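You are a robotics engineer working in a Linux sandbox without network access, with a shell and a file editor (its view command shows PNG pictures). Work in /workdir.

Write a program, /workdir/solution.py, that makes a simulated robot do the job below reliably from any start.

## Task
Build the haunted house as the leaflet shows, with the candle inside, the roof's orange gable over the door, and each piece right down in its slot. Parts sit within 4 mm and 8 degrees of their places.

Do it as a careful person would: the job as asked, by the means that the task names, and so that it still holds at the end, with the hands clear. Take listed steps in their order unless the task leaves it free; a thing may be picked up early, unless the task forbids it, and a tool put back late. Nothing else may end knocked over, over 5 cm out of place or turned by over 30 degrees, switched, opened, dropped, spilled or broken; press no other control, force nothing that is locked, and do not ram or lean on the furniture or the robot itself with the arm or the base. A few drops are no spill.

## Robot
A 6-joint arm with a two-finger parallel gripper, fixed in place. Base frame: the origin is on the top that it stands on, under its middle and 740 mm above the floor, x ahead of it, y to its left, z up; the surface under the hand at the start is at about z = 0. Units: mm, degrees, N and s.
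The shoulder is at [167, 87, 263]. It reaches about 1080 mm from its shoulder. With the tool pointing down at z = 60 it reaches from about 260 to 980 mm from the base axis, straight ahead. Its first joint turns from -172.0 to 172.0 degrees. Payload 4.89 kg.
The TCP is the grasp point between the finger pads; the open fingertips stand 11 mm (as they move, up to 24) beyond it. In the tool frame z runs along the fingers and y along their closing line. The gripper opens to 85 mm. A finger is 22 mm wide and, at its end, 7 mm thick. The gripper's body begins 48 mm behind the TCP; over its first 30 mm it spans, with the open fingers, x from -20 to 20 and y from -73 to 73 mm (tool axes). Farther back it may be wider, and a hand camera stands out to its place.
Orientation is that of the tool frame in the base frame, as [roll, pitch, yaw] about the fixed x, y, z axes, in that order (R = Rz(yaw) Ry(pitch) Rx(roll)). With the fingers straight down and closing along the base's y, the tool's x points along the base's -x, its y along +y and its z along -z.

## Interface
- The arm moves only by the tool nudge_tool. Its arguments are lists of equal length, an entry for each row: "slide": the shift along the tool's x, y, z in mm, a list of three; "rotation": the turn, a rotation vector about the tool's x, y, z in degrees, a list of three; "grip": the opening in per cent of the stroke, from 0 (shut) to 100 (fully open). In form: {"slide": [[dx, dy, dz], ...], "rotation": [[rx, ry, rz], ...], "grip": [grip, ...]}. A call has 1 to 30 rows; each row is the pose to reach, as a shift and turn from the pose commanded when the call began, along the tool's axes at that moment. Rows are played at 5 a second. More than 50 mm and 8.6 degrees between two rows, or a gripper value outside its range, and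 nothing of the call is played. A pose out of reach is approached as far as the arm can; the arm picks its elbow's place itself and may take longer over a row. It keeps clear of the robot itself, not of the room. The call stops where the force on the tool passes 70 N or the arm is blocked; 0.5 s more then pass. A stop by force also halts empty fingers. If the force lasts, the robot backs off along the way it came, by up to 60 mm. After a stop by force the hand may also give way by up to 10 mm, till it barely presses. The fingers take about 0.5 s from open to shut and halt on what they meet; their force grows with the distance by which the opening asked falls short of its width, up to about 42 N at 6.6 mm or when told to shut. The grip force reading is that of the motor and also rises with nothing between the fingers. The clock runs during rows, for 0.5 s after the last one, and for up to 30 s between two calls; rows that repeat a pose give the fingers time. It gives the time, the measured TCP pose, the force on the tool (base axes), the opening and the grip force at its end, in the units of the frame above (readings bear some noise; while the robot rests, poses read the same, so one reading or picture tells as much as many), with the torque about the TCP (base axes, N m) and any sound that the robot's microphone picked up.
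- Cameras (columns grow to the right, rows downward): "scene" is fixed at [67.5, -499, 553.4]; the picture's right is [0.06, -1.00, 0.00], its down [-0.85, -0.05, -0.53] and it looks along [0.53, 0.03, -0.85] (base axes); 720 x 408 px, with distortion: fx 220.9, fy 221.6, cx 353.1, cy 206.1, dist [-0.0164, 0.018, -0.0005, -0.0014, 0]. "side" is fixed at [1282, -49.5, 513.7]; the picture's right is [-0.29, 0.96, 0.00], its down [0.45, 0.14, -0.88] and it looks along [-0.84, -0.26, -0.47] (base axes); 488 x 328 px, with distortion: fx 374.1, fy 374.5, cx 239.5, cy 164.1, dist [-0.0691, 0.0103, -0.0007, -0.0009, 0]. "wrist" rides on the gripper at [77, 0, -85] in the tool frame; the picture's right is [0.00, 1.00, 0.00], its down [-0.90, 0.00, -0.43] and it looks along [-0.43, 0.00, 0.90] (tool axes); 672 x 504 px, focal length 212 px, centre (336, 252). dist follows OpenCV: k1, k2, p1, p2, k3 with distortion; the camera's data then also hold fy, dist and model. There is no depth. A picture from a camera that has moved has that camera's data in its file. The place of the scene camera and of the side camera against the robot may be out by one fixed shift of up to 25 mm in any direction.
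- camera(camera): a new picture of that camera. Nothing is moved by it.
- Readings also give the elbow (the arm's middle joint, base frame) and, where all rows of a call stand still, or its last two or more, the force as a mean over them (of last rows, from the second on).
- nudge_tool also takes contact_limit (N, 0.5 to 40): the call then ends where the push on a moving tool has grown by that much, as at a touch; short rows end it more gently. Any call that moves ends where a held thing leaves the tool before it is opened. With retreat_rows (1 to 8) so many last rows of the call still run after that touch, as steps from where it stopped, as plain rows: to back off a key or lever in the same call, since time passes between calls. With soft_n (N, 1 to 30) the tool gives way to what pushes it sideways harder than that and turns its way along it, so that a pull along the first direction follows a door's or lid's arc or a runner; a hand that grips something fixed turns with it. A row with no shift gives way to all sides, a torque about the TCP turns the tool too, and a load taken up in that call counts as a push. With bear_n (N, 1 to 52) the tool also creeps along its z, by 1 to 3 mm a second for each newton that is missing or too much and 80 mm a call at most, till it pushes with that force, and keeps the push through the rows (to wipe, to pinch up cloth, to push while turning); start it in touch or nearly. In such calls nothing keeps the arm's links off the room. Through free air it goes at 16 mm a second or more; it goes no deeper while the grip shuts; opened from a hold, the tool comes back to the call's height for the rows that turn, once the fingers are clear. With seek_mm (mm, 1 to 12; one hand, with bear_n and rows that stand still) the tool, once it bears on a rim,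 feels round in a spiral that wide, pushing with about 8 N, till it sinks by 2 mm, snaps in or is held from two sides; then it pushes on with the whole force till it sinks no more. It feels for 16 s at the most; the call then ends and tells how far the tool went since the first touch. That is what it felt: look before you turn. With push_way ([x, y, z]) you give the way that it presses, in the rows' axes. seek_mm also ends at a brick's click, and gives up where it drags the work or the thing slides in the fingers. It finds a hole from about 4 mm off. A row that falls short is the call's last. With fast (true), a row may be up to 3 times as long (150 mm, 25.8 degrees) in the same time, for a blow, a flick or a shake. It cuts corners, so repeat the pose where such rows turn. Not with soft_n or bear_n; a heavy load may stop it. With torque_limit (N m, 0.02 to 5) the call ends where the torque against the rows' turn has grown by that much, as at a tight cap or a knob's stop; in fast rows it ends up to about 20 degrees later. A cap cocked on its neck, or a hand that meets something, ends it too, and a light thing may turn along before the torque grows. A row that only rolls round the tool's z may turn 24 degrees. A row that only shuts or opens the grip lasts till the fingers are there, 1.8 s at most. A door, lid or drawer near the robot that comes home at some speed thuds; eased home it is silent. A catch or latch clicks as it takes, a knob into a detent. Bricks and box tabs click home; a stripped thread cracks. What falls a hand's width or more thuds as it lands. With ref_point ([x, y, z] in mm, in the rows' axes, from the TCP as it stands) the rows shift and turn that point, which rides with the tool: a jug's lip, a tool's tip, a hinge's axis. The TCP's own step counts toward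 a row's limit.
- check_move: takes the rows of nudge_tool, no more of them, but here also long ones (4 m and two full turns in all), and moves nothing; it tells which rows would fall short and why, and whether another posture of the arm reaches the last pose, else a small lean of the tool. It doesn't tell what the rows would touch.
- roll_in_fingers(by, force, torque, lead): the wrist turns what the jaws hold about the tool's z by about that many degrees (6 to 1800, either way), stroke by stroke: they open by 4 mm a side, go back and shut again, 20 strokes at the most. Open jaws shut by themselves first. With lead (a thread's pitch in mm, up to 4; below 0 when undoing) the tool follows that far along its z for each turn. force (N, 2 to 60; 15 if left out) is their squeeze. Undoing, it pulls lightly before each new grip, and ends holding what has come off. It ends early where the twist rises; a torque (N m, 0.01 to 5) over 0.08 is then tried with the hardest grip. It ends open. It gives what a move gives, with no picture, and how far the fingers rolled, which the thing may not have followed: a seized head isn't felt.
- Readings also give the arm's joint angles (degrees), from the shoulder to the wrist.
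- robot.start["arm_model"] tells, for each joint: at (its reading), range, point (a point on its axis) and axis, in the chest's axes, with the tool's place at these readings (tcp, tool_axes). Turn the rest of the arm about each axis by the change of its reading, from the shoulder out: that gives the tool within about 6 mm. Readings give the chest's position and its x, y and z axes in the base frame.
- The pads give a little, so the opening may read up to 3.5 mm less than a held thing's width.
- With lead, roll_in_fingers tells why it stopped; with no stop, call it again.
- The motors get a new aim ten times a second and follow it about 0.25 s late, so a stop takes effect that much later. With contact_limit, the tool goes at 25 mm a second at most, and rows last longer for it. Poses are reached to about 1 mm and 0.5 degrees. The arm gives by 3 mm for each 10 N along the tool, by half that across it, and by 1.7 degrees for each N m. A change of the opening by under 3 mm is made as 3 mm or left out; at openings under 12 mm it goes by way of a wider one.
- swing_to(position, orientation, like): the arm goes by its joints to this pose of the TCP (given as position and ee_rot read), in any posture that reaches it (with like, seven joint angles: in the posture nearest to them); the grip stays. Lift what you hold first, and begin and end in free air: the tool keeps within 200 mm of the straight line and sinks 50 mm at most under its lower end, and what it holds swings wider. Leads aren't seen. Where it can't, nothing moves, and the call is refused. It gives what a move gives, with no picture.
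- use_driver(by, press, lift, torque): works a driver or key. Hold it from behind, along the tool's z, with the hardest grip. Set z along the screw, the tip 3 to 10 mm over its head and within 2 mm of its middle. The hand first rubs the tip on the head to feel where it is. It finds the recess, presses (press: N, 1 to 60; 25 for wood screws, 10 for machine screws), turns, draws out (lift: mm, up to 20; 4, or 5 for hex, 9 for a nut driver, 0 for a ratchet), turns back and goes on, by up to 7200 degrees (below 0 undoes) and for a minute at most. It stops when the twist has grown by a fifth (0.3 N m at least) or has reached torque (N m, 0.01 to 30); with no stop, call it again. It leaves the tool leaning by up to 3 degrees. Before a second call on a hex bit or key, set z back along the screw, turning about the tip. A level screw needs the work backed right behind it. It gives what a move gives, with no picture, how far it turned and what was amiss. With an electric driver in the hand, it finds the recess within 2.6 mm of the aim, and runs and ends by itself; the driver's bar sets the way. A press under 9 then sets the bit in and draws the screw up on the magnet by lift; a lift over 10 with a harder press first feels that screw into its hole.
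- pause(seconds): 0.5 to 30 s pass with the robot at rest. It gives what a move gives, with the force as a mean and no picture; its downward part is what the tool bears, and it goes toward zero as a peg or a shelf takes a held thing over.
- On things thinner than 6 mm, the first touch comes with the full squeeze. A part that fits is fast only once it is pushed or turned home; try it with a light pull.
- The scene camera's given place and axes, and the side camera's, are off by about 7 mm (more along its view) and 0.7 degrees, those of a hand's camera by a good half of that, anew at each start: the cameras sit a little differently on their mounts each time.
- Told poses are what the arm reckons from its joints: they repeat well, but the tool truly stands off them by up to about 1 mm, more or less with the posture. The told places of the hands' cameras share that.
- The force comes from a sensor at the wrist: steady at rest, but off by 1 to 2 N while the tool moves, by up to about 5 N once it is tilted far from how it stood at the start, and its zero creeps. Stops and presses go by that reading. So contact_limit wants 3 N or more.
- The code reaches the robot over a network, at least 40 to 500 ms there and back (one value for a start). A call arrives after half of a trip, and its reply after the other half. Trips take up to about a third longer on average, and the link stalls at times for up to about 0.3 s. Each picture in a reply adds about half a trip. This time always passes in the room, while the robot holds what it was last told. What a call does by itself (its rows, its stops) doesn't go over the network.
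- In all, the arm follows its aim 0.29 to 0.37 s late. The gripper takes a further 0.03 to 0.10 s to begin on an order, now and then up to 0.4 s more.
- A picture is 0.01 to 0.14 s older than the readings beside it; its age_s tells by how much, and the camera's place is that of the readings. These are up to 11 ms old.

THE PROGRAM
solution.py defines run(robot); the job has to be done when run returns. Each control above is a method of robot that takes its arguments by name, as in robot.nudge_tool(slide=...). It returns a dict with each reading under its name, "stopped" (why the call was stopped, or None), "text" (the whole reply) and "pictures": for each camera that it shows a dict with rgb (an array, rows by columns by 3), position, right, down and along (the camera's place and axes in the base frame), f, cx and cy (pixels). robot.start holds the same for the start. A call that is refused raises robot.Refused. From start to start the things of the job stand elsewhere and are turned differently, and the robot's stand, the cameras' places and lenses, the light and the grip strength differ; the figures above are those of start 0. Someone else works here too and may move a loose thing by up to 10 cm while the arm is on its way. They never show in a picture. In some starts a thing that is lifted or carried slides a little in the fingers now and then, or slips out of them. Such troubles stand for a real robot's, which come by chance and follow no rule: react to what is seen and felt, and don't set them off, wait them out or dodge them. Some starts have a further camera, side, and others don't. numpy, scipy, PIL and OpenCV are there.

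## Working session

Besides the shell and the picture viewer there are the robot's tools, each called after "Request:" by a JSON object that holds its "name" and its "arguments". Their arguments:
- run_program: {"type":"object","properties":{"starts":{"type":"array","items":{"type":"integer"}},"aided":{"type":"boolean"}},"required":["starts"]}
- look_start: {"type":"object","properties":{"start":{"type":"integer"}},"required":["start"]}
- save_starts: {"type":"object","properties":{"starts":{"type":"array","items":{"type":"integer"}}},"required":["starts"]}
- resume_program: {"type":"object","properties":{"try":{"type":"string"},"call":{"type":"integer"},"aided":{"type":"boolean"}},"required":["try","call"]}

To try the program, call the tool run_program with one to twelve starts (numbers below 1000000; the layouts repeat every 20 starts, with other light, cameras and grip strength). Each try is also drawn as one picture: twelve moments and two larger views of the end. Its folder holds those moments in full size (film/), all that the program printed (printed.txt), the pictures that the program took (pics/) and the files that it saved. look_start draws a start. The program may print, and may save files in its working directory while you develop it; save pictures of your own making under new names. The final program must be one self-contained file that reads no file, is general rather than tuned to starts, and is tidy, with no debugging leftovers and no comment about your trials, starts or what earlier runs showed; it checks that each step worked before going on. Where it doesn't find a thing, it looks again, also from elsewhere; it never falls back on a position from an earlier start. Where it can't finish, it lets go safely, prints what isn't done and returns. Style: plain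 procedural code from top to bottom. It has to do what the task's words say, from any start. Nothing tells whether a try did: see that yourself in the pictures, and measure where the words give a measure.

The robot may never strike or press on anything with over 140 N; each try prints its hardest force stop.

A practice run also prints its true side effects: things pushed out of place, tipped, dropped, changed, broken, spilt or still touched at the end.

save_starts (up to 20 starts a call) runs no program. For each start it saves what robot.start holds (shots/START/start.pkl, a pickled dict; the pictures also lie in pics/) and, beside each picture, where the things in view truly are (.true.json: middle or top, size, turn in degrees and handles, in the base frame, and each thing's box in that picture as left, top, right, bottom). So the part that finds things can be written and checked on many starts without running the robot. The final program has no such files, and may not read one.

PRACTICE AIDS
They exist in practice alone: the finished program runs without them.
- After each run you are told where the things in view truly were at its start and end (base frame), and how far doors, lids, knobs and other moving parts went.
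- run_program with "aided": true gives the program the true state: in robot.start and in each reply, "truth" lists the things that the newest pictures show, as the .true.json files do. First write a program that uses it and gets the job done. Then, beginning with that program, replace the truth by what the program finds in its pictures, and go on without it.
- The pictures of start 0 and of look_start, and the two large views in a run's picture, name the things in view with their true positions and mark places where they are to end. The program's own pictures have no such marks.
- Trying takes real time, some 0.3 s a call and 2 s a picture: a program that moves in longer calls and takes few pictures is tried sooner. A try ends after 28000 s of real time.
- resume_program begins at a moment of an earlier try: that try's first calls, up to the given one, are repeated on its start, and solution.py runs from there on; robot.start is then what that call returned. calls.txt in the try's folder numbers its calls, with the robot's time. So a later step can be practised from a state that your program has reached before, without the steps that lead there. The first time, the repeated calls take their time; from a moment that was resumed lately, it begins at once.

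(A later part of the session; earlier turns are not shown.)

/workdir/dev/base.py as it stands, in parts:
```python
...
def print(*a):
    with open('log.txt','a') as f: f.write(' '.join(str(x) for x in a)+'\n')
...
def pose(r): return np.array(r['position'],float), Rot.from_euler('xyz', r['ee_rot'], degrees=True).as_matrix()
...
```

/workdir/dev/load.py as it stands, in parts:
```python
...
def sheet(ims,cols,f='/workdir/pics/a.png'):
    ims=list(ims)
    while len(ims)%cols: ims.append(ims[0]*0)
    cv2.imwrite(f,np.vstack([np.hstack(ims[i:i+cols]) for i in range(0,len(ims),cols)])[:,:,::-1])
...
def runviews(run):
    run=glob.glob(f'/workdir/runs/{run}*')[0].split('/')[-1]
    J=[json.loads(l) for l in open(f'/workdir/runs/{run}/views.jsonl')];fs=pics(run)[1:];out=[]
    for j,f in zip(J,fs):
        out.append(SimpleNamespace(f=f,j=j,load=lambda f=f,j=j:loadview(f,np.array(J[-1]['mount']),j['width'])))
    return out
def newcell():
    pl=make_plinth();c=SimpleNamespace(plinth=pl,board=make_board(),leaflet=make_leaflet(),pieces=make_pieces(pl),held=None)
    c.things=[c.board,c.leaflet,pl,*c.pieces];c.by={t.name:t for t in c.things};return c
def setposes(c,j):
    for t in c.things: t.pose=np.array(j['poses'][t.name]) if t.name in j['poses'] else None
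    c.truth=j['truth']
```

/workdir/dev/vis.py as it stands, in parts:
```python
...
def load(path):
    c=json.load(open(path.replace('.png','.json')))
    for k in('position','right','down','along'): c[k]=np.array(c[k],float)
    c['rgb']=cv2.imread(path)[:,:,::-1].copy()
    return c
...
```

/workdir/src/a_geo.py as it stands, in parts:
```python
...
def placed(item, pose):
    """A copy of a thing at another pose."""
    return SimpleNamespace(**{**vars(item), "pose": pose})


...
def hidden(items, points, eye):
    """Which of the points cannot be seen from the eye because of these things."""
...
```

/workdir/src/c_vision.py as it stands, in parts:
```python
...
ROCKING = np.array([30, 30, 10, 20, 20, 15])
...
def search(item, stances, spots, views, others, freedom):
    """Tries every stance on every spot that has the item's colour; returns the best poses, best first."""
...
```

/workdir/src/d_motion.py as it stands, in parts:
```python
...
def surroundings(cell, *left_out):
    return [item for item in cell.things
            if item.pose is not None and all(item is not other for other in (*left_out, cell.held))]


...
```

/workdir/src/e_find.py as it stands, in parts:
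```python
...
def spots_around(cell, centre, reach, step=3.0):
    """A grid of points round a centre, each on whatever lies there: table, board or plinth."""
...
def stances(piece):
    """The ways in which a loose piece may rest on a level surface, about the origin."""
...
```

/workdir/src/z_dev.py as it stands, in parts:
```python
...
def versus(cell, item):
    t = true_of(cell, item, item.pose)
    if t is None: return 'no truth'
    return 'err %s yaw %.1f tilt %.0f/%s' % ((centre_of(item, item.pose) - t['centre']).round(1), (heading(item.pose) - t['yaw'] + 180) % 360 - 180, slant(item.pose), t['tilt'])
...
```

```bash
cd /workdir && cat src/c_vision.py src/d_motion.py
```

```text
# ---------------------------------------------------------------- pictures

SLIDING = np.array([30, 30, 0, 0, 0, 15])      # how far x, y, z and the turns about them may be out
ROCKING = np.array([30, 30, 10, 20, 20, 15])
DIRECTIONS = 8


def make_view(picture, mount, gripper):
    """A wrist picture with its camera's pose and its gradients."""
    told = camera_pose(picture)
    rgb = cv2.GaussianBlur(picture["rgb"].astype(np.float32), (0, 0), 0.6)
    across, down = (cv2.Sobel(rgb, -1, dx, 1 - dx, ksize=1) / 2 for dx in (1, 0))
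    grain = np.percentile(np.sqrt((across ** 2 + down ** 2).sum(axis=2)), 25)
    return SimpleNamespace(told=told, pose=told @ mount, rgb=rgb, across=across, down=down, gripper=gripper,
                           weakest=max(3 * grain, 2.5), focal=picture["f"], maps=None,
                           centre=np.array([picture["cx"], picture["cy"]]), size=np.array(rgb.shape[1::-1]))


def project(view, points):
    local = moved(inv(view.pose), points)
    return view.centre + view.focal * local[..., :2] / np.maximum(local[..., 2:], 1)


def in_picture(view, pixels, margin=4):
    return ((pixels > margin) & (pixels < view.size - 1 - margin)).all(axis=-1)


def sample(image, pixels):
    return cv2.remap(image, pixels.astype(np.float32), None, cv2.INTER_CUBIC, borderMode=cv2.BORDER_REPLICATE)


def seen_edges(item, pose, view, others=()):
    """The item's visible edge points, their pixels, and the directions across the edges there."""
    edges, eye = item.edges, view.pose[:3, 3]
    sight = moved(inv(pose), eye) - edges[:, :3]
    first, second = ((sight * edges[:, i:i + 3]).sum(axis=1) > 0 for i in (6, 9))
    edges = edges[np.where(edges[:, 12] > 0, first ^ second, first | second)]
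    points = moved(pose, edges[:, :3])
    pixels = project(view, points)
    along = project(view, moved(pose, edges[:, :3] + edges[:, 3:6])) - pixels
    length = norm(along, axis=1)
    keep = in_picture(view, pixels) & (length > 0.15) & ~hidden([placed(item, pose), *others], points, eye)
    return edges[keep, :3], pixels[keep], along[keep][:, ::-1] * [1, -1] / length[keep, None]


def nearest_edges(view, pixels, normals, reach):
    """How many pixels along its normal each point is from an edge in the picture, and its strength."""
    steps = np.arange(-reach - 0.5, reach + 0.6, 0.5)
    line = pixels[:, None] + normals[:, None] * steps[:, None]
    across, down = sample(view.across, line), sample(view.down, line)
    u, v = normals[:, None, :1], normals[:, None, 1:]
    strength, aslant = norm(across * u + down * v, axis=2), norm(across * v - down * u, axis=2)
    before, here, after = strength[:, :-2], strength[:, 1:-1], strength[:, 2:]
    peaks = (here >= before) & (here > after) & (here > view.weakest) & (here > 1.3 * aslant[:, 1:-1])
    merit = peaks * np.sqrt(here) * np.exp(-(steps[1:-1] / reach) ** 2)
    best = np.arange(len(pixels)), merit.argmax(axis=1)
    bend = np.minimum(before[best] - 2 * here[best] + after[best], -1e-6)
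    offsets = steps[1:-1][best[1]] + np.clip(0.25 * (before[best] - after[best]) / bend, -0.5, 0.5)
    return offsets, here[best] * peaks[best]


def edge_pairs(item, pose, view, others, reach):
    """Model points matched with edges in the picture: points, edge pixels, normals and weights."""
    points, pixels, normals = seen_edges(item, pose, view, [view.gripper, *others])
    if len(points) == 0:
        return points, pixels, normals, np.zeros(0)
    offsets, strength = nearest_edges(view, pixels, normals, reach)
    return points, pixels + normals * offsets[:, None], normals, strength / (strength + view.weakest)


def misfit(view, pose, pairs):
    points, pixels, normals, weights = pairs
    return ((project(view, moved(pose, points)) - pixels) * normals).sum(axis=1) * weights


def agreement(item, pose, views, others):
    """The share of the item's visible edges that the pictures show just where they should be."""
    found = total = 0
    for view in views:
        points, pixels, normals, weights = edge_pairs(item, pose, view, others, 1.5)
        offsets = misfit(view, pose, (points, pixels, normals, 1))
        found += ((weights > 0) * np.exp(-(offsets / 0.9) ** 2)).sum()
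        total += len(points)
    return found / max(total, 25)


def adjusted(pose, middle, change, axes=np.eye(4)):
    """The pose after a shift, and a turn about the thing's middle, along the given axes."""
    frame = axes.copy()
    frame[:3, 3] = moved(pose, middle)
    return frame @ shift(*change[:3]) @ turn(*change[3:]) @ inv(frame) @ pose


def refine(item, pose, views, others, freedom, reaches=(3, 2, 1.5, 1.5), axes=np.eye(4)):
    """Pulls a pose onto the edges in the pictures; returns it with how well it agrees."""
    spread = np.diag(freedom)[:, freedom > 0]
    for reach in reaches:
        pairs = [edge_pairs(item, pose, view, others, reach) for view in views]

        def errors(change):
            trial = adjusted(pose, item.middle, spread @ change, axes)
            return np.concatenate([misfit(v, trial, p) for v, p in zip(views, pairs)] + [2 * change])

        change = least_squares(errors, np.zeros(spread.shape[1]), loss="soft_l1", f_scale=reach / 8, max_nfev=12).x
        pose = adjusted(pose, item.middle, spread @ change, axes)
    return pose, agreement(item, pose, views, others)


def calibrate(plinth, views):
    """Finds the plinth's pose together with how the camera truly sits on its mount."""
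    start, found = plinth.pose, np.zeros(9)

    def apply(values):
        mount = shift(*values[:3]) @ turn(*values[3:6])
        for view in views:
            view.pose = view.told @ mount
        plinth.pose = start @ shift(*values[6:8]) @ turn(z=values[8])
        return mount

    for reach in (12, 8, 5, 3, 2, 1.5, 1.5):
        pairs = [edge_pairs(plinth, plinth.pose, view, [], reach) for view in views]

        def errors(values):
            apply(values)
            return np.concatenate([misfit(v, plinth.pose, p) for v, p in zip(views, pairs)]
                                  + [values[:3] / 20, values[3:6] / 2])

        found = least_squares(errors, found, loss="soft_l1", f_scale=reach / 8).x
        mount = apply(found)
    return mount, agreement(plinth, plinth.pose, views, [])


def likeness(rgb, colour):
    """How much each pixel looks like this paint, from 0 to 1, in brighter or dimmer light."""
    def tones(values):
        red, green, blue = np.moveaxis(np.log(np.maximum(values, 0) + 5), -1, 0)
        return red - blue, green - (red + blue) / 2, (red + green + blue) / 3

    (warm, green, light), (own_warm, own_green, own_light) = tones(rgb), tones(np.array(colour, np.float32))
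    return np.exp(-((warm - own_warm) / (0.2 + 0.25 * abs(own_warm))) ** 2
                  - ((green - own_green) / (0.08 + 0.25 * abs(own_green))) ** 2 - ((light - own_light) / 0.8) ** 2)


def edge_maps(view):
    """For each of a few directions, how clearly an edge runs across it at or next to each pixel."""
    if view.maps is None:
        view.maps = np.zeros((DIRECTIONS, *view.rgb.shape[:2]), np.float32)
        for i in range(DIRECTIONS):
            u, v = float(np.cos(np.pi * i / DIRECTIONS)), float(np.sin(np.pi * i / DIRECTIONS))
            excess = np.maximum(norm(view.across * u + view.down * v, axis=2)
                                - norm(view.across * v - view.down * u, axis=2) - view.weakest / 3, 0)
            view.maps[i] = cv2.dilate(excess / (excess + 1.5 * view.weakest), np.ones((2, 2)))
    return view.maps


def nearest_pixels(view, points, offsets):
    """Rows and columns of the points' pixels, for each of many shifts of them."""
    local = (moved(inv(view.pose), points).astype(np.float32).T[:, None]
             + (offsets @ view.pose[:3, :3]).astype(np.float32).T[:, :, None])
    scale = view.focal / np.maximum(local[2], 1)
    return [np.clip(local[i] * scale + (view.centre[i] + 0.5), 0, view.size[i] - 1).astype(int) for i in (1, 0)]


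def shifted_scores(item, pose, offsets, view, paint):
    """A quick score by edges and colour for the item at each of many shifts from a pose."""
    points, _, normals = seen_edges(item, pose, view)
    if len(points) < 12:
        return np.zeros(len(offsets))
    some = np.linspace(0, len(points) - 1, min(len(points), 120)).astype(int)
    layers = np.round(np.arctan2(normals[some, 1], normals[some, 0]) / np.pi * DIRECTIONS).astype(int) % DIRECTIONS
    edges = edge_maps(view)[(layers, *nearest_pixels(view, moved(pose, points[some]), offsets))].mean(axis=1)
    return edges * np.sqrt(paint[tuple(nearest_pixels(view, moved(pose, item.inner), offsets))].mean(axis=1))


def painted_share(item, pose, views, others):
    """How well the colour inside the item's outline suits it."""
    values = []
    for view in views:
        points = moved(pose, item.inner)
        pixels = project(view, points)
        free = in_picture(view, pixels) & ~hidden([view.gripper, *others], points, view.pose[:3, 3])
        values += list(likeness(sample(view.rgb, pixels[None])[0], item.colour)[free])
    return np.mean(values) if values else 0.0


def search(item, stances, spots, views, others, freedom):
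    """Tries every stance on every spot that has the item's colour; returns the best poses, best first."""
    paints = [likeness(view.rgb, item.colour) for view in views]
    guesses = []
    for view, paint in zip(views, paints):
        eye = view.pose[:3, 3]
        middles = spots + np.mean([moved(stance, item.middle) for stance in stances], axis=0)
        pixels = project(view, middles)
        likely = in_picture(view, pixels) & (sample_near(paint, pixels) > 0.45)
        likely[likely] = ~hidden([view.gripper], middles[likely], eye)
        tiles = np.floor((spots[likely] - eye)[:, :2] / (0.4 * eye[2]) + 0.5)
        for tile in np.unique(tiles, axis=0):
            group = spots[likely][(tiles == tile).all(axis=1)]
            centre = group.mean(axis=0)
            for stance in stances:
                scores = shifted_scores(item, shift(*centre) @ stance, group - centre, view, paint)
                guesses.append((scores.max(), shift(*group[scores.argmax()]) @ stance, eye))
    results, tried = [], []
    for _, pose, eye in sorted(guesses, key=lambda guess: -guess[0]):
        if len(tried) == 10:
            break
        if any(norm(moved(pose, item.corners) - moved(other, item.corners), axis=1).max() < 8 for other in tried):
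            continue
        tried.append(pose)
        way = eye - moved(pose, item.middle)
        lifts = np.outer(np.arange(-20, 41, 2.0), way / way[2]) * (freedom[2] > 0)
        scores = sum(shifted_scores(item, pose, lifts, view, paint) for view, paint in zip(views, paints))
        pose, fit = refine(item, shift(*lifts[scores.argmax()]) @ pose, views, others, freedom, (4, 3, 2, 1.5))
        results.append((fit * painted_share(item, pose, views, others) ** 0.3, pose))
    return sorted(results, key=lambda result: -result[0])


def sample_near(image, pixels):
    """The highest value within a few pixels of each point."""
    cells = np.clip(np.round(pixels), 0, np.array(image.shape[::-1]) - 1).astype(int)
    return cv2.dilate(cv2.blur(image, (3, 3)), np.ones((7, 7)))[cells[:, 1], cells[:, 0]]


# ---------------------------------------------------------------- moving

class Setback(Exception):
    """A step did not work; it may be tried again after a new look."""


def tool_pose(reply):
    pose = shift(*reply["position"])
    pose[:3, :3] = Rotation.from_euler("xyz", reply["ee_rot"], degrees=True).as_matrix()
    return pose


def camera_pose(picture):
    pose = shift(*picture["position"])
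    axes = np.column_stack([picture[key] for key in ("right", "down", "along")])
    pose[:3, :3] = Rotation.from_matrix(axes).as_matrix()
    return pose


def arm_angles(cell, pose):
    """The angles of the first and the last joint with the tool at this pose."""
    points, axes = (np.array(cell.robot.start["arm_model"][key]) for key in ("point", "axis"))
    offset = (points[6] - points[0]) @ axes[1]
    wrist = moved(pose, np.array([0, 0, -norm(points[5] - cell.robot.start["arm_model"]["tcp"]
                                              - (points[5] - points[6]) @ axes[5] * axes[5])])) - points[0]
    first = np.arctan2(wrist[1], wrist[0]) - np.arcsin(min(1, offset / norm(wrist[:2])))
    shoulder = np.array([-np.sin(first), np.cos(first), 0])
    return np.degrees([first, np.arctan2(shoulder @ pose[:3, 0], shoulder @ pose[:3, 1])])


def unwound(cell, pose):
    """A pose as position, lean and yaw, the yaw counted on so that the last joint stays in its range."""
    axis = np.cross([0, 0, -1], pose[:3, 2])
    lean = axis / max(norm(axis), 1e-9) * (180 - slant(pose))
    yaw = heading(turn(*-lean) @ pose)
    first, last = arm_angles(cell, pose)
    return np.array([*pose[:3, 3], *lean, yaw + 360 * round((180 + first - last - yaw) / 360)])


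def path(cell, stops, step=45.0, swing=8.0, start=None):
    """Poses that lead through the stops in short steps."""
    poses, here = [], unwound(cell, cell.tool if start is None else start)
    for stop in stops:
        way = unwound(cell, stop) - here
        count = int(max(1, np.ceil(norm(way[:3]) / step), np.ceil((norm(way[3:6]) + abs(way[6])) / swing)))
        for point in here + np.outer(np.arange(1, count + 1) / count, way):
            poses.append(shift(*point[:3]) @ turn(*point[3:6]) @ turn(z=point[6]) @ FLIP)
        here = here + way
    return poses


def as_rows(cell, poses):
    steps = [inv(cell.tool) @ pose for pose in poses]
    return dict(slide=[step[:3, 3].tolist() for step in steps],
                rotation=[rotation_vector(step).tolist() for step in steps],
                grip=[cell.opening / 85 * 100] * len(steps))


def reachable(cell, stops):
    """Asks the robot whether the arm can go through these poses."""
    poses = next(rows for size in (1, 2, 4) if len(rows := path(cell, stops, 120 * size, 35 * size)) <= 30)
    try:
        return "would fall short" not in cell.robot.check_move(**as_rows(cell, poses))
    except cell.robot.Refused:
        return False


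def play(cell, poses, touch=None):
    """Moves through the poses; with `touch` only until the tool pushes that hard. Tells if it got there."""
    options = {} if touch is None else {"contact_limit": touch}
    for first in range(0, len(poses), 30):
        rows = poses[first:first + 30]
        reply = cell.robot.nudge_tool(**as_rows(cell, rows), **options)
        cell.measured, cell.width = tool_pose(reply), reply["gripper_width"]
        cell.reply = reply  #dev
        miss = inv(rows[-1]) @ cell.measured
        # The arm rests a little off its aim, so the aim is only drawn part of the way to the reading.
        share = 0.4 if norm(miss[:3, 3]) < 1.2 and not reply["stopped"] else 1.0
        cell.tool = rows[-1] @ shift(*share * miss[:3, 3]) @ turn(*share * rotation_vector(miss))
        if reply["stopped"] and touch is None: log("   stopped", brief(reply), reply["stopped"])  #dev
        if "heard" in reply["text"]: log("   SOUND", [l for l in reply["text"].split("\n") if "heard" in l])  #dev
        if cell.held is not None and cell.width < 2:
            piece, cell.held = cell.held, None
            piece.pose, piece.lost_at, piece.on = None, moved(cell.measured @ cell.hold, piece.middle), None
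            raise Setback(f"the {piece.name} slipped out of the fingers")
        if reply["stopped"] or norm(miss[:3, 3]) > 5:
            return False
    return True


def go(cell, stops, step=45.0):
    poses = path(cell, stops, step)
    if not play(cell, poses + poses[-1:]):
        raise Setback("the arm was stopped on its way")


def set_fingers(cell, opening):
    cell.opening = min(opening, 85)
    play(cell, [cell.tool])


def at_height(pose, height):
    return shift(z=height - pose[2, 3]) @ pose


def surroundings(cell, *left_out):
    return [item for item in cell.things
            if item.pose is not None and all(item is not other for other in (*left_out, cell.held))]


def room(cell, pose, opening, enough=30.0):
    """The gap that the hand, with what it holds, would have at this pose."""
    movers = [placed(hand(round(opening)), pose)]
    if cell.held is not None:
        movers.append(placed(cell.held, pose @ cell.hold))
    return min(clearance(mover, surroundings(cell), enough) for mover in movers)


def route(cell, goal, opening):
    """The lowest way up, across and down to the goal that clears everything; None if there is none."""
    lowest = max(cell.tool[2, 3], goal[2, 3])
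    for height in np.arange(lowest, max(lowest, 340) + 1, 15):
        stops = [at_height(cell.tool, height), at_height(goal, height), goal]
        across = path(cell, stops[1:2], 35, 15, stops[0])
        if all(room(cell, pose, opening, 22) >= 22 for pose in stops[:1] + across[::-1]):
            return stops if reachable(cell, stops) else None
    return None


def travel(cell, goal, opening=None):
    """Goes to the goal, by way of the middle of the table if the direct way is barred."""
    opening = cell.width if opening is None else min(opening, 85)
    stops = route(cell, goal, max(opening, cell.width))
    if stops is None:
        detour = route(cell, cell.rest, cell.width)
        if detour is not None:
            go(cell, detour)
            stops = route(cell, goal, max(opening, cell.width))
    if stops is None:
        raise Setback("there is no clear way for the arm")
    if cell.held is None and abs(opening - cell.opening) > 1:
        go(cell, stops[:1])
        cell.opening = opening
    go(cell, stops)
```

```bash
cd /workdir && cat src/e_find.py src/f_build.py
```

```text
# ---------------------------------------------------------------- finding things

def take_view(cell):
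    picture = cell.robot.camera(camera="wrist")
    cell.truth = picture.get("truth", [])  #dev
    logview(cell, picture)  #dev
    picture = picture["pictures"]["wrist"]
    gripper = placed(hand(round(cell.width)), camera_pose(picture) @ inv(cell.camera))
    return make_view(picture, cell.mount, gripper)


def viewpoint(cell, target, azimuth, slope, distance):
    """The tool pose from which the camera looks down at the target, past the fingers."""
    aim = shift(*target) @ turn(z=azimuth) @ turn(y=slope) @ shift(z=distance)
    return aim @ FLIP @ turn(y=18) @ shift(*-cell.camera[:3, 3])


def look_from(cell, candidates, count):
    """Takes pictures from the first few candidates that are free, within reach and well apart."""
    views, used = [], []
    for azimuth, pose in candidates:
        if len(views) == count:
            break
        if any(abs((azimuth - other + 180) % 360 - 180) < 55 for other in used):
            continue
        if abs(arm_angles(cell, pose)[1]) > 160 or room(cell, pose, 85) < 30:
            continue
        if not reachable(cell, [at_height(pose, max(pose[2, 3], cell.tool[2, 3])), pose]):
            continue
        travel(cell, pose, 85)
        views.append(take_view(cell))
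        used.append(azimuth)
    if not views:
        raise Setback("there is no place to look from")
    return views


def look_over(cell, target, count=2, distance=330):
    """Pictures of a stretch of the table."""
    front = heading(cell.plinth.pose) - 90
    return look_from(cell, [(front + side, viewpoint(cell, target, front + side, 25, distance + extra))
                            for extra in (0, 70) for side in (0, 75, -75, 135, -135, 180)], count)


def look_at(cell, item, pose, count=2):
    """Close pictures of a thing, from the sides that show most of it."""
    target, rated = moved(pose, item.middle), []
    blank = SimpleNamespace(focal=1.0, centre=np.full(2, 100.0), size=np.full(2, 200))
    for side, slope, distance in product(range(0, 360, 30), (40, 22), (235, 310)):
        azimuth = heading(cell.board.pose) + side
        tool = viewpoint(cell, target, azimuth, slope, distance)
        blank.pose, blank.focal = tool @ cell.camera, 40.0
        seen = len(seen_edges(item, pose, blank, surroundings(cell, item))[0])
        facing = abs((blank.pose[:3, 3] - target) @ pose[:3, 1]) / distance
        effort = abs(unwound(cell, tool)[6] - unwound(cell, cell.tool)[6])
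        rated.append((seen * (0.5 + facing) / distance / (1 + effort / 400), azimuth, tool))
    rated.sort(key=lambda entry: -entry[0])
    return look_from(cell, [entry[1:] for entry in rated], count)


def spots_around(cell, centre, reach, step=3.0):
    """A grid of points round a centre, each on whatever lies there: table, board or plinth."""
    line = np.arange(-reach, reach + 1, step)
    spots = np.array([[centre[0] + x, centre[1] + y, 0.0] for x, y in product(line, line)])
    for item, top in ((cell.board, BOARD_TOP), (cell.plinth, PLINTH_TOP)):
        if item.pose is not None:
            spots[distance_to(item, spots + [0, 0, top - 1]) < 0, 2] = top
    return spots


def stances(piece):
    """The ways in which a loose piece may rest on a level surface, about the origin."""
    lying = [np.eye(4)]
    step = 4 if piece.name == "roof" else 12
    if piece.flat:
        lying, step = [turn(x=90)], 6
    elif piece.name == "chimney":
        lying += [turn(y=87), turn(x=87)]
    elif piece.name == "candle":
        lying += [turn(y=90)]
    result = []
    for rest in lying:
        x, y, _ = moved(rest, piece.middle)
        rest = shift(-x, -y, -moved(rest, piece.corners)[:, 2].min()) @ rest
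        result += [turn(z=z) @ rest for z in range(0, 360, step)]
    return result


def find_plinth(cell):
    """Finds the plinth from above, and on it measures how the camera sits on the hand."""
    plinth = cell.plinth
    go(cell, [at_height(cell.tool, max(cell.tool[2, 3], 340))])
    for x, y in ((540, -130), (520, 200), (420, -400), (720, -100), (350, 400)):
        pose = shift(x, y, 340) @ turn(z=180) @ FLIP @ turn(y=10)
        if not reachable(cell, [pose]):
            continue
        travel(cell, pose, 85)
        views = [take_view(cell)]
        found = search(plinth, [turn(z=z) for z in range(0, 360, 3)], spots_around(cell, (x, y), 560, 4),
                       views, [], SLIDING)
        log("plinth search", [round(float(f), 2) for f, _ in found[:3]])  #dev
        if not found or found[0][0] < 0.4:
            continue
        plinth.pose = cell.board.pose = cell.leaflet.pose = found[0][1]
        follow(cell)
        cell.rest = plinth.pose @ shift(0, -30, 300) @ turn(z=-90) @ FLIP
        for aside, side, slope, distance in ((40, 90, 30, 310), (60, 0, 5, 230), (0, 0, 42, 290), (-60, 0, 15, 250),
                                             (-30, -90, 32, 330)):
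            target, azimuth = moved(plinth.pose, np.array([aside, 0, PLINTH_TOP])), heading(plinth.pose) - 90 + side
            views += look_from(cell, [(azimuth, viewpoint(cell, target, azimuth + veer, slope, distance + extra))
                                      for extra in (0, 50) for veer in (0, -25, 25, -50, 50)], 1)
        cell.mount, fit = calibrate(plinth, views)
        log("calib", len(views), cell.mount[:3, 3].round(1), rotation_vector(cell.mount).round(2), round(fit, 2), versus(cell, plinth))  #dev
        if fit > 0.6:
            return views
        for item in cell.things:
            item.pose = None
        cell.mount = np.eye(4)
    raise Setback("the plinth was not found")


def find_board(cell, views):
    """Measures the board by its rim and its holders; the plinth stands in its middle."""
    board = cell.board
    board.pose = cell.plinth.pose
    for target in ((-290, -60, 20), (250, 40, 20)):
        views = views + look_over(cell, moved(board.pose, np.array(target)))
    board.pose, fit = refine(board, board.pose, views, surroundings(cell, board), SLIDING, (10, 6, 3, 2, 1.5))
    log("board", round(fit, 2), show(inv(cell.plinth.pose) @ board.pose))  #dev
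    if fit < 0.4:
        raise Setback("the board was not found")
    cell.leaflet.pose = board.pose
    follow(cell)
    return views


def follow(cell):
    """Pieces that sit in a holder or a seat go where its bearer has been seen to go."""
    for piece in cell.pieces:
        if piece.on is not None and piece.on[0].pose is not None:
            piece.pose = piece.on[0].pose @ piece.on[1]


def update(cell, item, views):
    """Measures a bearer anew where the pictures show enough of it; tells whether they do."""
    others = surroundings(cell, item) + ([placed(cell.held, cell.measured @ cell.hold)] if cell.held else [])
    if sum(len(seen_edges(item, item.pose, view, [view.gripper, *others])[0]) for view in views) < 80:
        return True
    pose, fit = max((refine(item, item.pose, views, others, SLIDING, reaches)
                     for reaches in ((2, 1.5, 1.5), (9, 5, 3, 2, 1.5))), key=lambda result: result[1])
    log("   update", item.name, round(fit, 2), show(inv(item.pose) @ pose), versus(cell, placed(item, pose)))  #dev
    if fit > 0.5:
        item.pose = pose
        follow(cell)
    return fit > 0.5


def gable_to_front(roof, pose, views):
    """The roof's pose, turned round if need be so that its front is the orange end."""
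    evidence = 0.0
    for view, side in product(views, (-1, 1)):
        points = moved(pose, np.array([[x, 58.0 * side, z] for x in (-6, 0, 6) for z in (56, 61)]))
        sight = view.pose[:3, 3] - points[0]
        if side * sight @ pose[:3, 1] > 0.2 * norm(sight):
            orange = likeness(sample(view.rgb, project(view, points)[None]), (140, 68, 30)).mean()
            evidence += -side * (orange - 0.2)
    log("   gable evidence", round(evidence, 2))  #dev
    if abs(evidence) < 0.12:
        raise Setback("the roof's gable could not be seen")
    return pose if evidence > 0 else pose @ turn(z=180)


def confirm(cell, piece, pose):
    """Looks closely at where a piece should be; keeps its pose and returns True if it is there."""
    piece.pose = pose
    views = look_at(cell, piece, pose)
    if piece.on is not None and piece.on[0] is not cell.board:
        update(cell, piece.on[0], views)
    others = surroundings(cell, piece)
    pose, fit = refine(piece, piece.pose, views, others, ROCKING)
    if fit < 0.55:
        nearby = spots_around(cell, moved(pose, piece.middle), 21)
        found = search(piece, stances(piece), nearby, views, others, ROCKING) if piece.on is None else []
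        if found and found[0][0] > fit:
            pose, fit = refine(piece, found[0][1], views, others, ROCKING)
    paint = painted_share(piece, pose, views, others)
    log("  confirm", piece.name, "fit %.2f paint %.2f" % (fit, paint), show(inv(piece.pose) @ pose), versus(cell, placed(piece, pose)))  #dev
    if fit < 0.45 or paint < 0.2:
        piece.pose, piece.on, piece.lost_at = None, None, moved(pose, piece.middle)
        return False
    if piece.name == "roof":
        pose = gable_to_front(piece, pose, views)
    if piece.on is not None:
        distance, angle = min(apart(piece, pose, piece.pose @ twin) for twin in piece.alike) \
            if piece.name != "candle" else (apart(piece, pose, piece.pose)[0], slant(pose))
        if distance < 2.8 and angle < 6:
            if piece.on[0] is cell.board:
                piece.pose = refine(piece, piece.pose, views, others, np.array([3, 3, 0, 0, 0, 0]))[0]
            return True
    piece.pose, piece.on = pose, None
    return True


def find(cell, piece):
    """Makes sure where a piece is: where it was, else near there, else anywhere on the table."""
    if piece.pose is not None and confirm(cell, piece, piece.pose):
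        return
    places = [moved(cell.board.pose, np.array([x, y, 20.0])) for x, y in ((-290, -90), (250, 40), (0, -60), (-290, 90))]
    for place in ([] if piece.lost_at is None else [piece.lost_at * [1, 1, 0]]) + places:
        views = look_over(cell, place)
        found = search(piece, stances(piece), spots_around(cell, place, 240), views, surroundings(cell), ROCKING)
        log("  search", piece.name, [round(float(f), 2) for f, _ in found[:4]])  #dev
        for fit, pose in found[:2]:
            if fit > 0.3 and confirm(cell, piece, pose):
                return
    raise Setback(f"the {piece.name} was not found")


def survey(cell, views):
    """A first guess at the loose pieces, so that the hand keeps clear of them."""
    spots = spots_around(cell, cell.board.pose[:2, 3], 560)
    for piece in cell.pieces:
        if piece.holder is None:
            found = search(piece, stances(piece), spots, views[-4:], surroundings(cell), ROCKING)
            log("survey", piece.name, [round(float(f), 2) for f, _ in found[:4]], versus(cell, placed(piece, found[0][1])) if found else "")  #dev
            if found and found[0][0] > 0.3:
                piece.pose = found[0][1]


# ---------------------------------------------------------------- handling the pieces

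def grip_room(cell, piece, pose, grip, spread):
    """The least gap round the hand as it comes down on a piece at this pose, and shuts."""
    tool, others = pose @ grip.pose, surroundings(cell, piece)
    least = clearance(placed(hand(round(grip.width)), tool), others, 8)
    for rise in (0, 10, 25, 45, 70, 100):
        if least > 0:
            open_hand = placed(hand(round(min(grip.width + spread, 85))), shift(z=rise) @ tool)
            least = min(least, clearance(open_hand, others, 8), clearance(open_hand, [placed(piece, pose)], 8) + 2)
    return least


def awkwardness(cell, tool):
    """A cost for leaning the hand, for a sloping jaw line and for winding the wrist."""
    return 180 - slant(tool) + 60 * abs(tool[2, 1]) + 0.15 * abs(arm_angles(cell, tool)[1])


def choose_grip(cell, piece, bearer, seat):
    """A grip that is clear and within reach both where the piece is and in the seat; None if none is."""
    options = []
    for (i, grip), (j, twin) in product(enumerate(piece.grips), enumerate(piece.alike)):
        ends = piece.pose @ grip.pose, bearer.pose @ seat @ twin @ grip.pose
        if all(slant(tool) > 110 and abs(arm_angles(cell, tool)[1]) < 165 for tool in ends):
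            options.append((sum(awkwardness(cell, tool) for tool in ends) + 200 * j * piece.flat, i, j, ends))
    options.sort(key=lambda option: option[0])
    rooms, tried = {}, set()
    for wanted, (_, i, j, ends) in product((6, 3.5, 1.5), options):
        grip = piece.grips[i]
        if i not in rooms:
            rooms[i] = grip_room(cell, piece, piece.pose, grip, 18)
        if rooms[i] >= wanted and (i, j) not in rooms:
            rooms[i, j] = grip_room(cell, piece, bearer.pose @ seat @ piece.alike[j], grip, 14)
        if rooms[i] < wanted or rooms[i, j] < wanted or (i, j) in tried:
            continue
        tried.add((i, j))
        stops = []
        for tool in ends:
            above = at_height(tool, max(250, tool[2, 3] + 50))
            stops += [above, shift(z=-5) @ tool, above]
        if reachable(cell, stops[:-1]):
            log("  grip", piece.name, i, j, "room %.1f %.1f" % (rooms[i], rooms[i, j]), "lean %.0f %.0f" % (180 - slant(ends[0]), 180 - slant(ends[1])), "tried", len(tried))  #dev
            return grip, seat @ piece.alike[j]
    log("  no grip", piece.name, len(options), {k: round(v, 1) for k, v in rooms.items() if v > 0}, tried)  #dev
    return None


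def pick_up(cell, piece, grip):
    top = moved(piece.pose, piece.corners)[:, 2].max()
    travel(cell, at_height(piece.pose @ grip.pose, top + 55), grip.width + 18)
    if piece.on is None:
        pose, fit = refine(piece, piece.pose, [take_view(cell)], surroundings(cell, piece), np.array([3, 3, 0, 0, 0, 0]))
        log("  hover", piece.name, round(fit, 2), show(inv(piece.pose) @ pose))  #dev
        if fit < 0.35 or apart(piece, pose, piece.pose)[0] > 3:
            raise Setback(f"the {piece.name} is no longer where it was")
    if not play(cell, path(cell, [piece.pose @ grip.pose], 5), touch=6):
        raise Setback(f"the fingers met something over the {piece.name}")
    set_fingers(cell, 0)
    log("  shut", brief(cell.reply), "off", show(inv(piece.pose @ grip.pose) @ cell.measured))  #dev
    if abs(cell.width - grip.width) > 2.5:
        raise Setback(f"the fingers did not get the {piece.name}")
    slip = inv(cell.measured) @ piece.pose @ grip.pose
    cell.held, cell.hold = piece, shift(slip[0, 3], 0, slip[2, 3]) @ turn(y=rotation_vector(slip)[1]) @ inv(grip.pose)
    piece.on = None
    go(cell, [shift(z=16) @ cell.tool], 5)
    take_view(cell); log("  lifted", inhand(cell))  #dev


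def put_down(cell, piece, bearer, seat):
    """Lowers the held piece into a seat by feel, and lets go once it is right down."""
    rise = next(z for z in range(25, 400, 5)
                if clearance(placed(piece, shift(z=z) @ bearer.pose @ seat), surroundings(cell), 12) >= 12)
    travel(cell, shift(z=rise) @ bearer.pose @ seat @ inv(cell.hold))
    view = take_view(cell)
    log("  over seat", inhand(cell))  #dev
    cheat(cell)  #dev
    if not update(cell, bearer, [view]):
        log("  bearer not confirmed")  #dev
    for x, y in ((0, 0), (1.5, 0), (-1.5, 0), (0, 1.5), (0, -1.5), (3, 0), (-3, 0)):
        tool = bearer.pose @ seat @ shift(x, y) @ inv(cell.hold)
        go(cell, [shift(z=rise - 6) @ tool], 10)
        play(cell, path(cell, [shift(z=-5) @ tool], 3), touch=5)
        gap = cell.measured[2, 3] - tool[2, 3]
        log("  gap %.1f" % gap, (x, y), show(inv(tool) @ cell.measured), brief(cell.reply))  #dev
        if gap < 2:
            break
        go(cell, [shift(z=rise) @ tool], 10)
    else:
        raise Setback(f"the {piece.name} would not go down into its place")
    cell.held, piece.on = None, (bearer, seat)
    follow(cell)
    set_fingers(cell, cell.width + 14)
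    go(cell, [shift(z=40) @ cell.tool], 15)


def spare_seats(cell, piece):
    """Empty holders in which a piece can stand while the hand takes a better hold of it."""
    trunk = next(other for other in cell.pieces if other.name == "trunk")
    seats = [] if piece.holder is None else [piece.holder]
    if piece.name in ("ghost", "bat"):
        seats.append(trunk.holder)
    taken = [moved(other.pose, other.middle) for other in cell.pieces if other.on is not None]
    return [seat for seat in seats if all(norm((point - (cell.board.pose @ seat)[:3, 3])[:2]) > 30 for point in taken)]


def recover(cell):
    """After a setback: sets down what is still held, opens the fingers and lifts the hand."""
    if cell.held is not None:
        raise RuntimeError("still holding")
    set_fingers(cell, max(cell.width + 14, cell.opening))
    play(cell, path(cell, [shift(z=60) @ cell.tool], 15))


def fit_piece(cell, piece):
    """Brings one piece into its seat and sees it there; returns whether that came about."""
    for _ in range(8):
        try:
            find(cell, piece)
            if piece.on is not None and piece.on[0] is piece.base:
                return True
            for bearer, seat in [(piece.base, piece.seat)] + [(cell.board, s) for s in spare_seats(cell, piece)]:
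                choice = choose_grip(cell, piece, bearer, seat)
                if choice is not None:
                    pick_up(cell, piece, choice[0])
                    put_down(cell, piece, bearer, choice[1])
                    break
            else:
                print(f"No grip reaches the {piece.name}.")
                return False
        except Setback as setback:
            print(f"Setback: {setback}.")
            log("SETBACK", setback)  #dev
            recover(cell)
            if "slipped" in str(setback): dropped(cell, piece); return False  #dev
    return False


def run(robot):
    plinth = make_plinth()
    tool = tool_pose(robot.start)
    cell = SimpleNamespace(robot=robot, tool=tool, measured=tool, opening=85, width=85, held=None, hold=None,
                           camera=inv(tool) @ camera_pose(robot.start["pictures"]["wrist"]), mount=np.eye(4), rest=tool,
                           plinth=plinth, board=make_board(), leaflet=make_leaflet(), pieces=make_pieces(plinth))
    cell.things = [cell.board, cell.leaflet, plinth, *cell.pieces]
    for piece in cell.pieces:
        piece.on, piece.lost_at = None if piece.holder is None else (cell.board, piece.holder), None
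    survey(cell, find_board(cell, find_plinth(cell)))
    for piece in cell.pieces:
        log(piece.name.upper())  #dev
        if not fit_piece(cell, piece):
            print(f"Not done: the {piece.name}.")
            return
    travel(cell, cell.rest)
    take_view(cell); final(cell)  #dev
    print("The house is built.")
```

```bash
cd /workdir && cat src/z_dev.py dev/load.py; ls dev runs
```

```text
def log(*a):
    with open('log.txt', 'a') as f: f.write(' '.join(str(x) for x in a) + '\n')
def brief(r): return 'F=%s w=%.1f g=%.0f%s' % (r['wrist_force'], r['gripper_width'], r['grip_force'], ' STOP' if r['stopped'] else '')
def show(T): return '(%.1f %.1f %.1f | %.1f %.1f %.1f)' % (*T[:3, 3], *rotation_vector(T))
NAMES = {'plinth': 'house plinth', 'board': 'house board', 'candle': 'flameless candle', 'roof': 'house roof', 'bat': 'wooden bat', 'trunk': 'tree trunk', 'crown': 'tree crown', 'ghost': 'wooden ghost',
         'left wall': 'side wall', 'right wall': 'side wall', 'left fence': 'picket fence', 'right fence': 'picket fence'}
def centre_of(item, pose): return moved(pose, np.array([0, 0, 26.0]) if item.name == 'candle' else item.middle)
def true_of(cell, item, pose):
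    T = [t for t in cell.truth if t['name'] == NAMES.get(item.name, item.name)]
    return min(T, key=lambda t: norm(np.array(t['centre']) - centre_of(item, pose))) if T else None
def versus(cell, item):
    t = true_of(cell, item, item.pose)
    if t is None: return 'no truth'
    return 'err %s yaw %.1f tilt %.0f/%s' % ((centre_of(item, item.pose) - t['centre']).round(1), (heading(item.pose) - t['yaw'] + 180) % 360 - 180, slant(item.pose), t['tilt'])
def inhand(cell):
    p = cell.measured @ cell.hold; t = true_of(cell, cell.held, p)
    if t is None: return 'no truth'
    d = cell.measured[:3, :3].T @ (np.array(t['centre']) - centre_of(cell.held, p))
    return '%s d=%s tilt %.0f/%s w=%.1f' % ('SLID' if norm(d) > 2 or abs(t['tilt'] - slant(p)) > 2.5 else 'ok', d.round(1), slant(p), t['tilt'], cell.width)
def cheat(cell):
    p = cell.measured @ cell.hold; t = true_of(cell, cell.held, p)
    if t is not None:
        d = cell.measured[:3, :3].T @ (np.array(t['centre']) - centre_of(cell.held, p))
        if 2 < norm(d) < 40: cell.hold = shift(d[0], 0, d[2]) @ cell.hold; log('  CHEAT')
def logview(cell, reply):
    import json
    cell.count = getattr(cell, 'count', 0) + 1
    with open('views.jsonl', 'a') as f:
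        f.write(json.dumps(dict(n=cell.count, width=cell.width, mount=cell.mount.tolist(), tool=cell.measured.tolist(), held=cell.held.name if cell.held else None, hold=cell.hold.tolist() if cell.held else None,
                                poses={i.name: i.pose.tolist() for i in cell.things if i.pose is not None}, truth=cell.truth)) + '\n')
def dropped(cell, piece):
    cell.robot.pause(seconds=1)
    look_over(cell, piece.lost_at * [1, 1, 0], 3)
    t = true_of(cell, piece, shift(*piece.lost_at * [1, 1, 0]))
    log('DROPPED', piece.name, 'from K', moved(inv(cell.plinth.pose), piece.lost_at).round(), 'now', t and (moved(inv(cell.plinth.pose), np.array(t['centre'], float)).round(), t['yaw'], t['tilt']))
def final(cell):
    for p in cell.pieces: log('FINAL', p.name, versus(cell, p))
import sys,glob,json,re,time,os
for f in sorted(glob.glob('/workdir/src/*.py')): exec(compile(open(f).read(),f,'exec'))
CAM=np.eye(4);CAM[:3,0]=0,1,0;CAM[:3,2]=-np.sin(np.radians(25.5)),0,np.cos(np.radians(25.5));CAM[:3,1]=np.cross(CAM[:3,2],CAM[:3,0]);CAM[:3,3]=77,0,-85
def loadview(f,mount=np.eye(4),w=85):
    c=json.load(open(f.replace('.png','.json')));c['rgb']=cv2.imread(f)[:,:,::-1].copy()
    v=make_view(c,mount,placed(hand(round(w)),camera_pose(c)@inv(CAM)));v.raw=c['rgb'];v.name=f[-13:-10];return v
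def overlay(item,pose,v,size=440,others=(),zoom=1.15,col=(0,255,255),im=None):
    P,uv,n=seen_edges(item,pose,v,others)
    c=project(v,moved(pose,item.corners)).clip(-50,700);m=(c.min(0)+c.max(0))/2;s=size/(np.ptp(c,axis=0).max()*zoom+4)
    M=np.array([[-s,0,size/2+s*m[0]],[0,-s,size/2+s*m[1]]]);im=cv2.warpAffine(v.raw,M,(size,size),flags=cv2.INTER_CUBIC)
    im=np.clip(255*(im/230.)**0.7,0,255).astype('uint8');t=n[:,::-1]*[1,-1]*min(.7,4/s)
    for a,b in zip(uv-t,uv+t): cv2.line(im,tuple(((M@[*a,1])*16).astype(int)),tuple(((M@[*b,1])*16).astype(int)),col,1,cv2.LINE_AA,4)
    cv2.putText(im,v.name,(3,14),0,.5,(255,0,0));return im
def sheet(ims,cols,f='/workdir/pics/a.png'):
    ims=list(ims)
    while len(ims)%cols: ims.append(ims[0]*0)
    cv2.imwrite(f,np.vstack([np.hstack(ims[i:i+cols]) for i in range(0,len(ims),cols)])[:,:,::-1])
def pics(run): return sorted(glob.glob(f'/workdir/runs/{run}/pics/*wrist.png'))
def runviews(run):
    run=glob.glob(f'/workdir/runs/{run}*')[0].split('/')[-1]
    J=[json.loads(l) for l in open(f'/workdir/runs/{run}/views.jsonl')];fs=pics(run)[1:];out=[]
    for j,f in zip(J,fs):
        out.append(SimpleNamespace(f=f,j=j,load=lambda f=f,j=j:loadview(f,np.array(J[-1]['mount']),j['width'])))
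    return out
def newcell():
    pl=make_plinth();c=SimpleNamespace(plinth=pl,board=make_board(),leaflet=make_leaflet(),pieces=make_pieces(pl),held=None)
    c.things=[c.board,c.leaflet,pl,*c.pieces];c.by={t.name:t for t in c.things};return c
def setposes(c,j):
    for t in c.things: t.pose=np.array(j['poses'][t.name]) if t.name in j['poses'] else None
    c.truth=j['truth']
dev:
aided.py
base.py
cal1.py
f2.py
faces.py
grip_ov.py
load.py
mont.py
ov.py
t1.py
t2.py
t3.py
t4.py
t5.py
t6.py
vis.py
x005.npy
xlib.py

runs:
002_start13
003_start1
004_start1
005_start1
006_start1
007_start1
008_start4
009_start1
010_start1
010_start12
011_start0
011_start1
011_start12
011_start2
011_start3
011_start5
011_start6
011_start7
012_start0
012_start2
012_start3
013_start20
014_start20
```

```bash
cd /workdir && cat runs/014_start20/log.txt | cut -c1-200; cat dev/t6.py | head -30; cat runs/014_start20/calls.txt | tail -5; python - <<'E'
import json
d=json.load(open('/workdir/shots/0/pics/000_scene.true.json'))
for t in (d if isinstance(d,list) else d.get('things',d)): print({k:v for k,v in t.items() if k!='box'})
E
```

```text
plinth search [0.59, 0.59, 0.59]
calib 6 [-4.4 -2.4 -3. ] [-0.03 -0.17 -0.02] 0.82 err [-0.4 -0.5 -0. ] yaw -0.1 tilt 0/0
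board 0.56 (-0.2 0.1 0.0 | 0.0 0.0 0.0)
survey candle [0.41, 0.14, 0.0, 0.0] err [ -16.  -401.5   20.6] yaw 133.6 tilt 78/14
survey roof [0.56, 0.56, 0.56, 0.56] err [-0.5 -0.3  0.3] yaw 0.4 tilt 1/0
survey chimney [0.49, 0.49, 0.49, 0.49] err [-0.2 -1.4 -2.3] yaw -2.2 tilt 2/0
CANDLE
  confirm candle fit 0.49 paint 0.78 (4.8 -40.3 38.0 | -88.9 29.4 -9.0) err [ -36.4 -402.6    6.3] yaw 16.9 tilt 110/14
  no grip candle 0 {} set()
exec(open('/workdir/dev/load.py').read())
R=runviews('014');c=newcell();setposes(c,R[9].j);ims=[];it=c.by['candle']
vs=[r.load() for r in R[:10]]
p=shift(533,-99,29)@turn(x=-14)@shift(z=-26)
p,f=refine(it,p,vs[1:6],[],ROCKING);print(show(p),f,versus(c,placed(it,p)))
for v in vs:
    uv=project(v,moved(p,it.inner))
    if in_picture(v,uv).all():
        px=sample(v.rgb,uv[None])[0];print(v.name,round(agreement(it,p,[v],[]),2),np.median(px,0),likeness(px,it.colour).mean().round(2),round(v.weakest,1));ims.append(overlay(it,p,v,240,zoom=1.5))
sheet(ims,5)
45 89.4 s camera
46 90.0 s check_move
47 90.5 s check_move
48 96.1 s nudge_tool
49 96.5 s camera
{'name': 'house plinth', 'centre': [490.0, -254.0, 15.0], 'size': [250.0, 170.0, 18.0], 'yaw': 180.0, 'tilt': 0, 'foot_top_z': [6.0, 24.0]}
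{'name': 'door wall', 'centre': [705.0, -389.0, 80.0], 'size': [112.0, 5.0, 147.0], 'yaw': 180.0, 'tilt': 0, 'foot_top_z': [7.0, 153.0]}
{'name': 'window wall', 'centre': [850.0, -389.0, 80.0], 'size': [112.0, 5.0, 147.0], 'yaw': -180.0, 'tilt': 0, 'foot_top_z': [7.0, 153.0]}
{'name': 'side wall', 'centre': [705.0, -304.0, 45.0], 'size': [104.0, 5.0, 78.0], 'yaw': 180.0, 'tilt': 0, 'foot_top_z': [6.0, 84.0]}
{'name': 'side wall', 'centre': [850.0, -304.0, 45.0], 'size': [104.0, 5.0, 78.0], 'yaw': 180.0, 'tilt': 0, 'foot_top_z': [6.0, 84.0]}
{'name': 'flameless candle', 'centre': [533.0, -99.0, 29.0], 'size': [36.0, 36.0, 52.0], 'yaw': 120.0, 'tilt': 14, 'foot_top_z': [-2.0, 60.0]}
{'name': 'house roof', 'centre': [255.0, -359.0, 52.0], 'size': [146.0, 116.0, 92.0], 'yaw': 180.0, 'tilt': 0, 'foot_top_z': [6.0, 98.0]}
{'name': 'chimney', 'centre': [736.0, -146.0, 29.0], 'size': [25.0, 25.0, 46.0], 'yaw': 3.0, 'tilt': 0, 'foot_top_z': [6.0, 52.0]}
{'name': 'wooden bat', 'centre': [285.0, -214.0, 33.0], 'size': [70.0, 5.0, 48.0], 'yaw': 180.0, 'tilt': 0, 'foot_top_z': [9.0, 57.0]}
{'name': 'tree trunk', 'centre': [115.0, -384.0, 55.0], 'size': [82.0, 5.0, 97.0], 'yaw': 180.0, 'tilt': 0, 'foot_top_z': [7.0, 104.0]}
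{'name': 'tree crown', 'centre': [115.0, -294.0, 68.0], 'size': [78.0, 5.0, 124.0], 'yaw': -180.0, 'tilt': 0, 'foot_top_z': [6.0, 130.0]}
{'name': 'picket fence', 'centre': [680.0, -224.0, 33.0], 'size': [60.0, 5.0, 53.0], 'yaw': 180.0, 'tilt': 0, 'foot_top_z': [7.0, 59.0]}
{'name': 'picket fence', 'centre': [775.0, -224.0, 33.0], 'size': [60.0, 5.0, 53.0], 'yaw': 180.0, 'tilt': 0, 'foot_top_z': [7.0, 59.0]}
{'name': 'gravestone', 'centre': [865.0, -224.0, 33.0], 'size': [32.0, 5.0, 54.0], 'yaw': 180.0, 'tilt': 0, 'foot_top_z': [7.0, 60.0]}
{'name': 'wooden ghost', 'centre': [190.0, -214.0, 40.0], 'size': [42.0, 5.0, 67.0], 'yaw': 180.0, 'tilt': 0, 'foot_top_z': [7.0, 74.0]}
{'name': 'haunted house leaflet', 'centre': [490.0, -544.0, 133.0], 'size': [420.0, 193.0, 265.0], 'yaw': -180.0, 'tilt': 0, 'foot_top_z': [0.0, 265.0]}
```

```bash
cd /workdir && python - <<'E'
import re
s=open('src/c_vision.py').read()
s=s.replace("likely[likely] = ~hidden([view.gripper], middles[likely], eye)","likely[likely] = ~hidden([view.gripper, *others], middles[likely], eye)")
open('src/c_vision.py','w').write(s)
E
cat > dev/t7.py <<'E'
exec(open('/workdir/dev/load.py').read())
R=runviews('014');c=newcell();setposes(c,R[9].j);it=c.by['candle']
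vs=[r.load() for r in R[:10]]
for n in ('candle','chimney','roof'): c.by[n].pose=None
spots=spots_around(c,c.board.pose[:2,3],560)
for sel in (slice(0,10),slice(6,10),slice(1,6)):
  for n in ('candle','chimney','roof'):
    it=c.by[n];t=time.time()
    f=search(it,stances(it),spots,vs[sel],surroundings(c),ROCKING)
    print(sel,n,[round(float(a),2) for a,_ in f[:5]],versus(c,placed(it,f[0][1])) if f else '',round(time.time()-t,1))
sheet([cv2.resize(v.raw,(448,336)) for v in vs[:9]],3)
E
python dev/t7.py
```

```text
slice(0, 10, None) candle [0.56, 0.56, 0.56, 0.56, 0.56] err [-0.7 -1.   0.3] yaw 100.1 tilt 13/14 24.2
slice(0, 10, None) chimney [0.46, 0.46, 0.44, 0.44, 0.44] err [-0.3 -0.9  0.6] yaw -1.2 tilt 1/0 5.3
slice(0, 10, None) roof [0.54, 0.54, 0.54, 0.54, 0.52] err [-0.8 -0.   0.1] yaw 0.1 tilt 0/0 27.6
slice(6, 10, None) candle [0.46, 0.46, 0.46, 0.45, 0.26] err [-0.8 -1.2  0.1] yaw 76.5 tilt 13/14 11.0
slice(6, 10, None) chimney [0.5, 0.5, 0.49, 0.47, 0.46] err [-0.2 -1.3 -2.3] yaw -2.1 tilt 2/0 2.0
slice(6, 10, None) roof [0.56, 0.56, 0.56, 0.56, 0.56] err [-0.5 -0.3  0.3] yaw 0.4 tilt 1/0 10.9
slice(1, 6, None) candle [0.6, 0.6, 0.6, 0.6, 0.6] err [-0.7 -1.   0.4] yaw -36.9 tilt 13/14 10.9
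slice(1, 6, None) chimney [0.42, 0.42, 0.4, 0.28, 0.28] err [-0.5 -0.8 -3.5] yaw -1.1 tilt 1/0 2.6
slice(1, 6, None) roof [0.54, 0.54, 0.54, 0.54, 0.53] err [-0.9  0.   0.1] yaw -0.1 tilt 0/0 13.9
```

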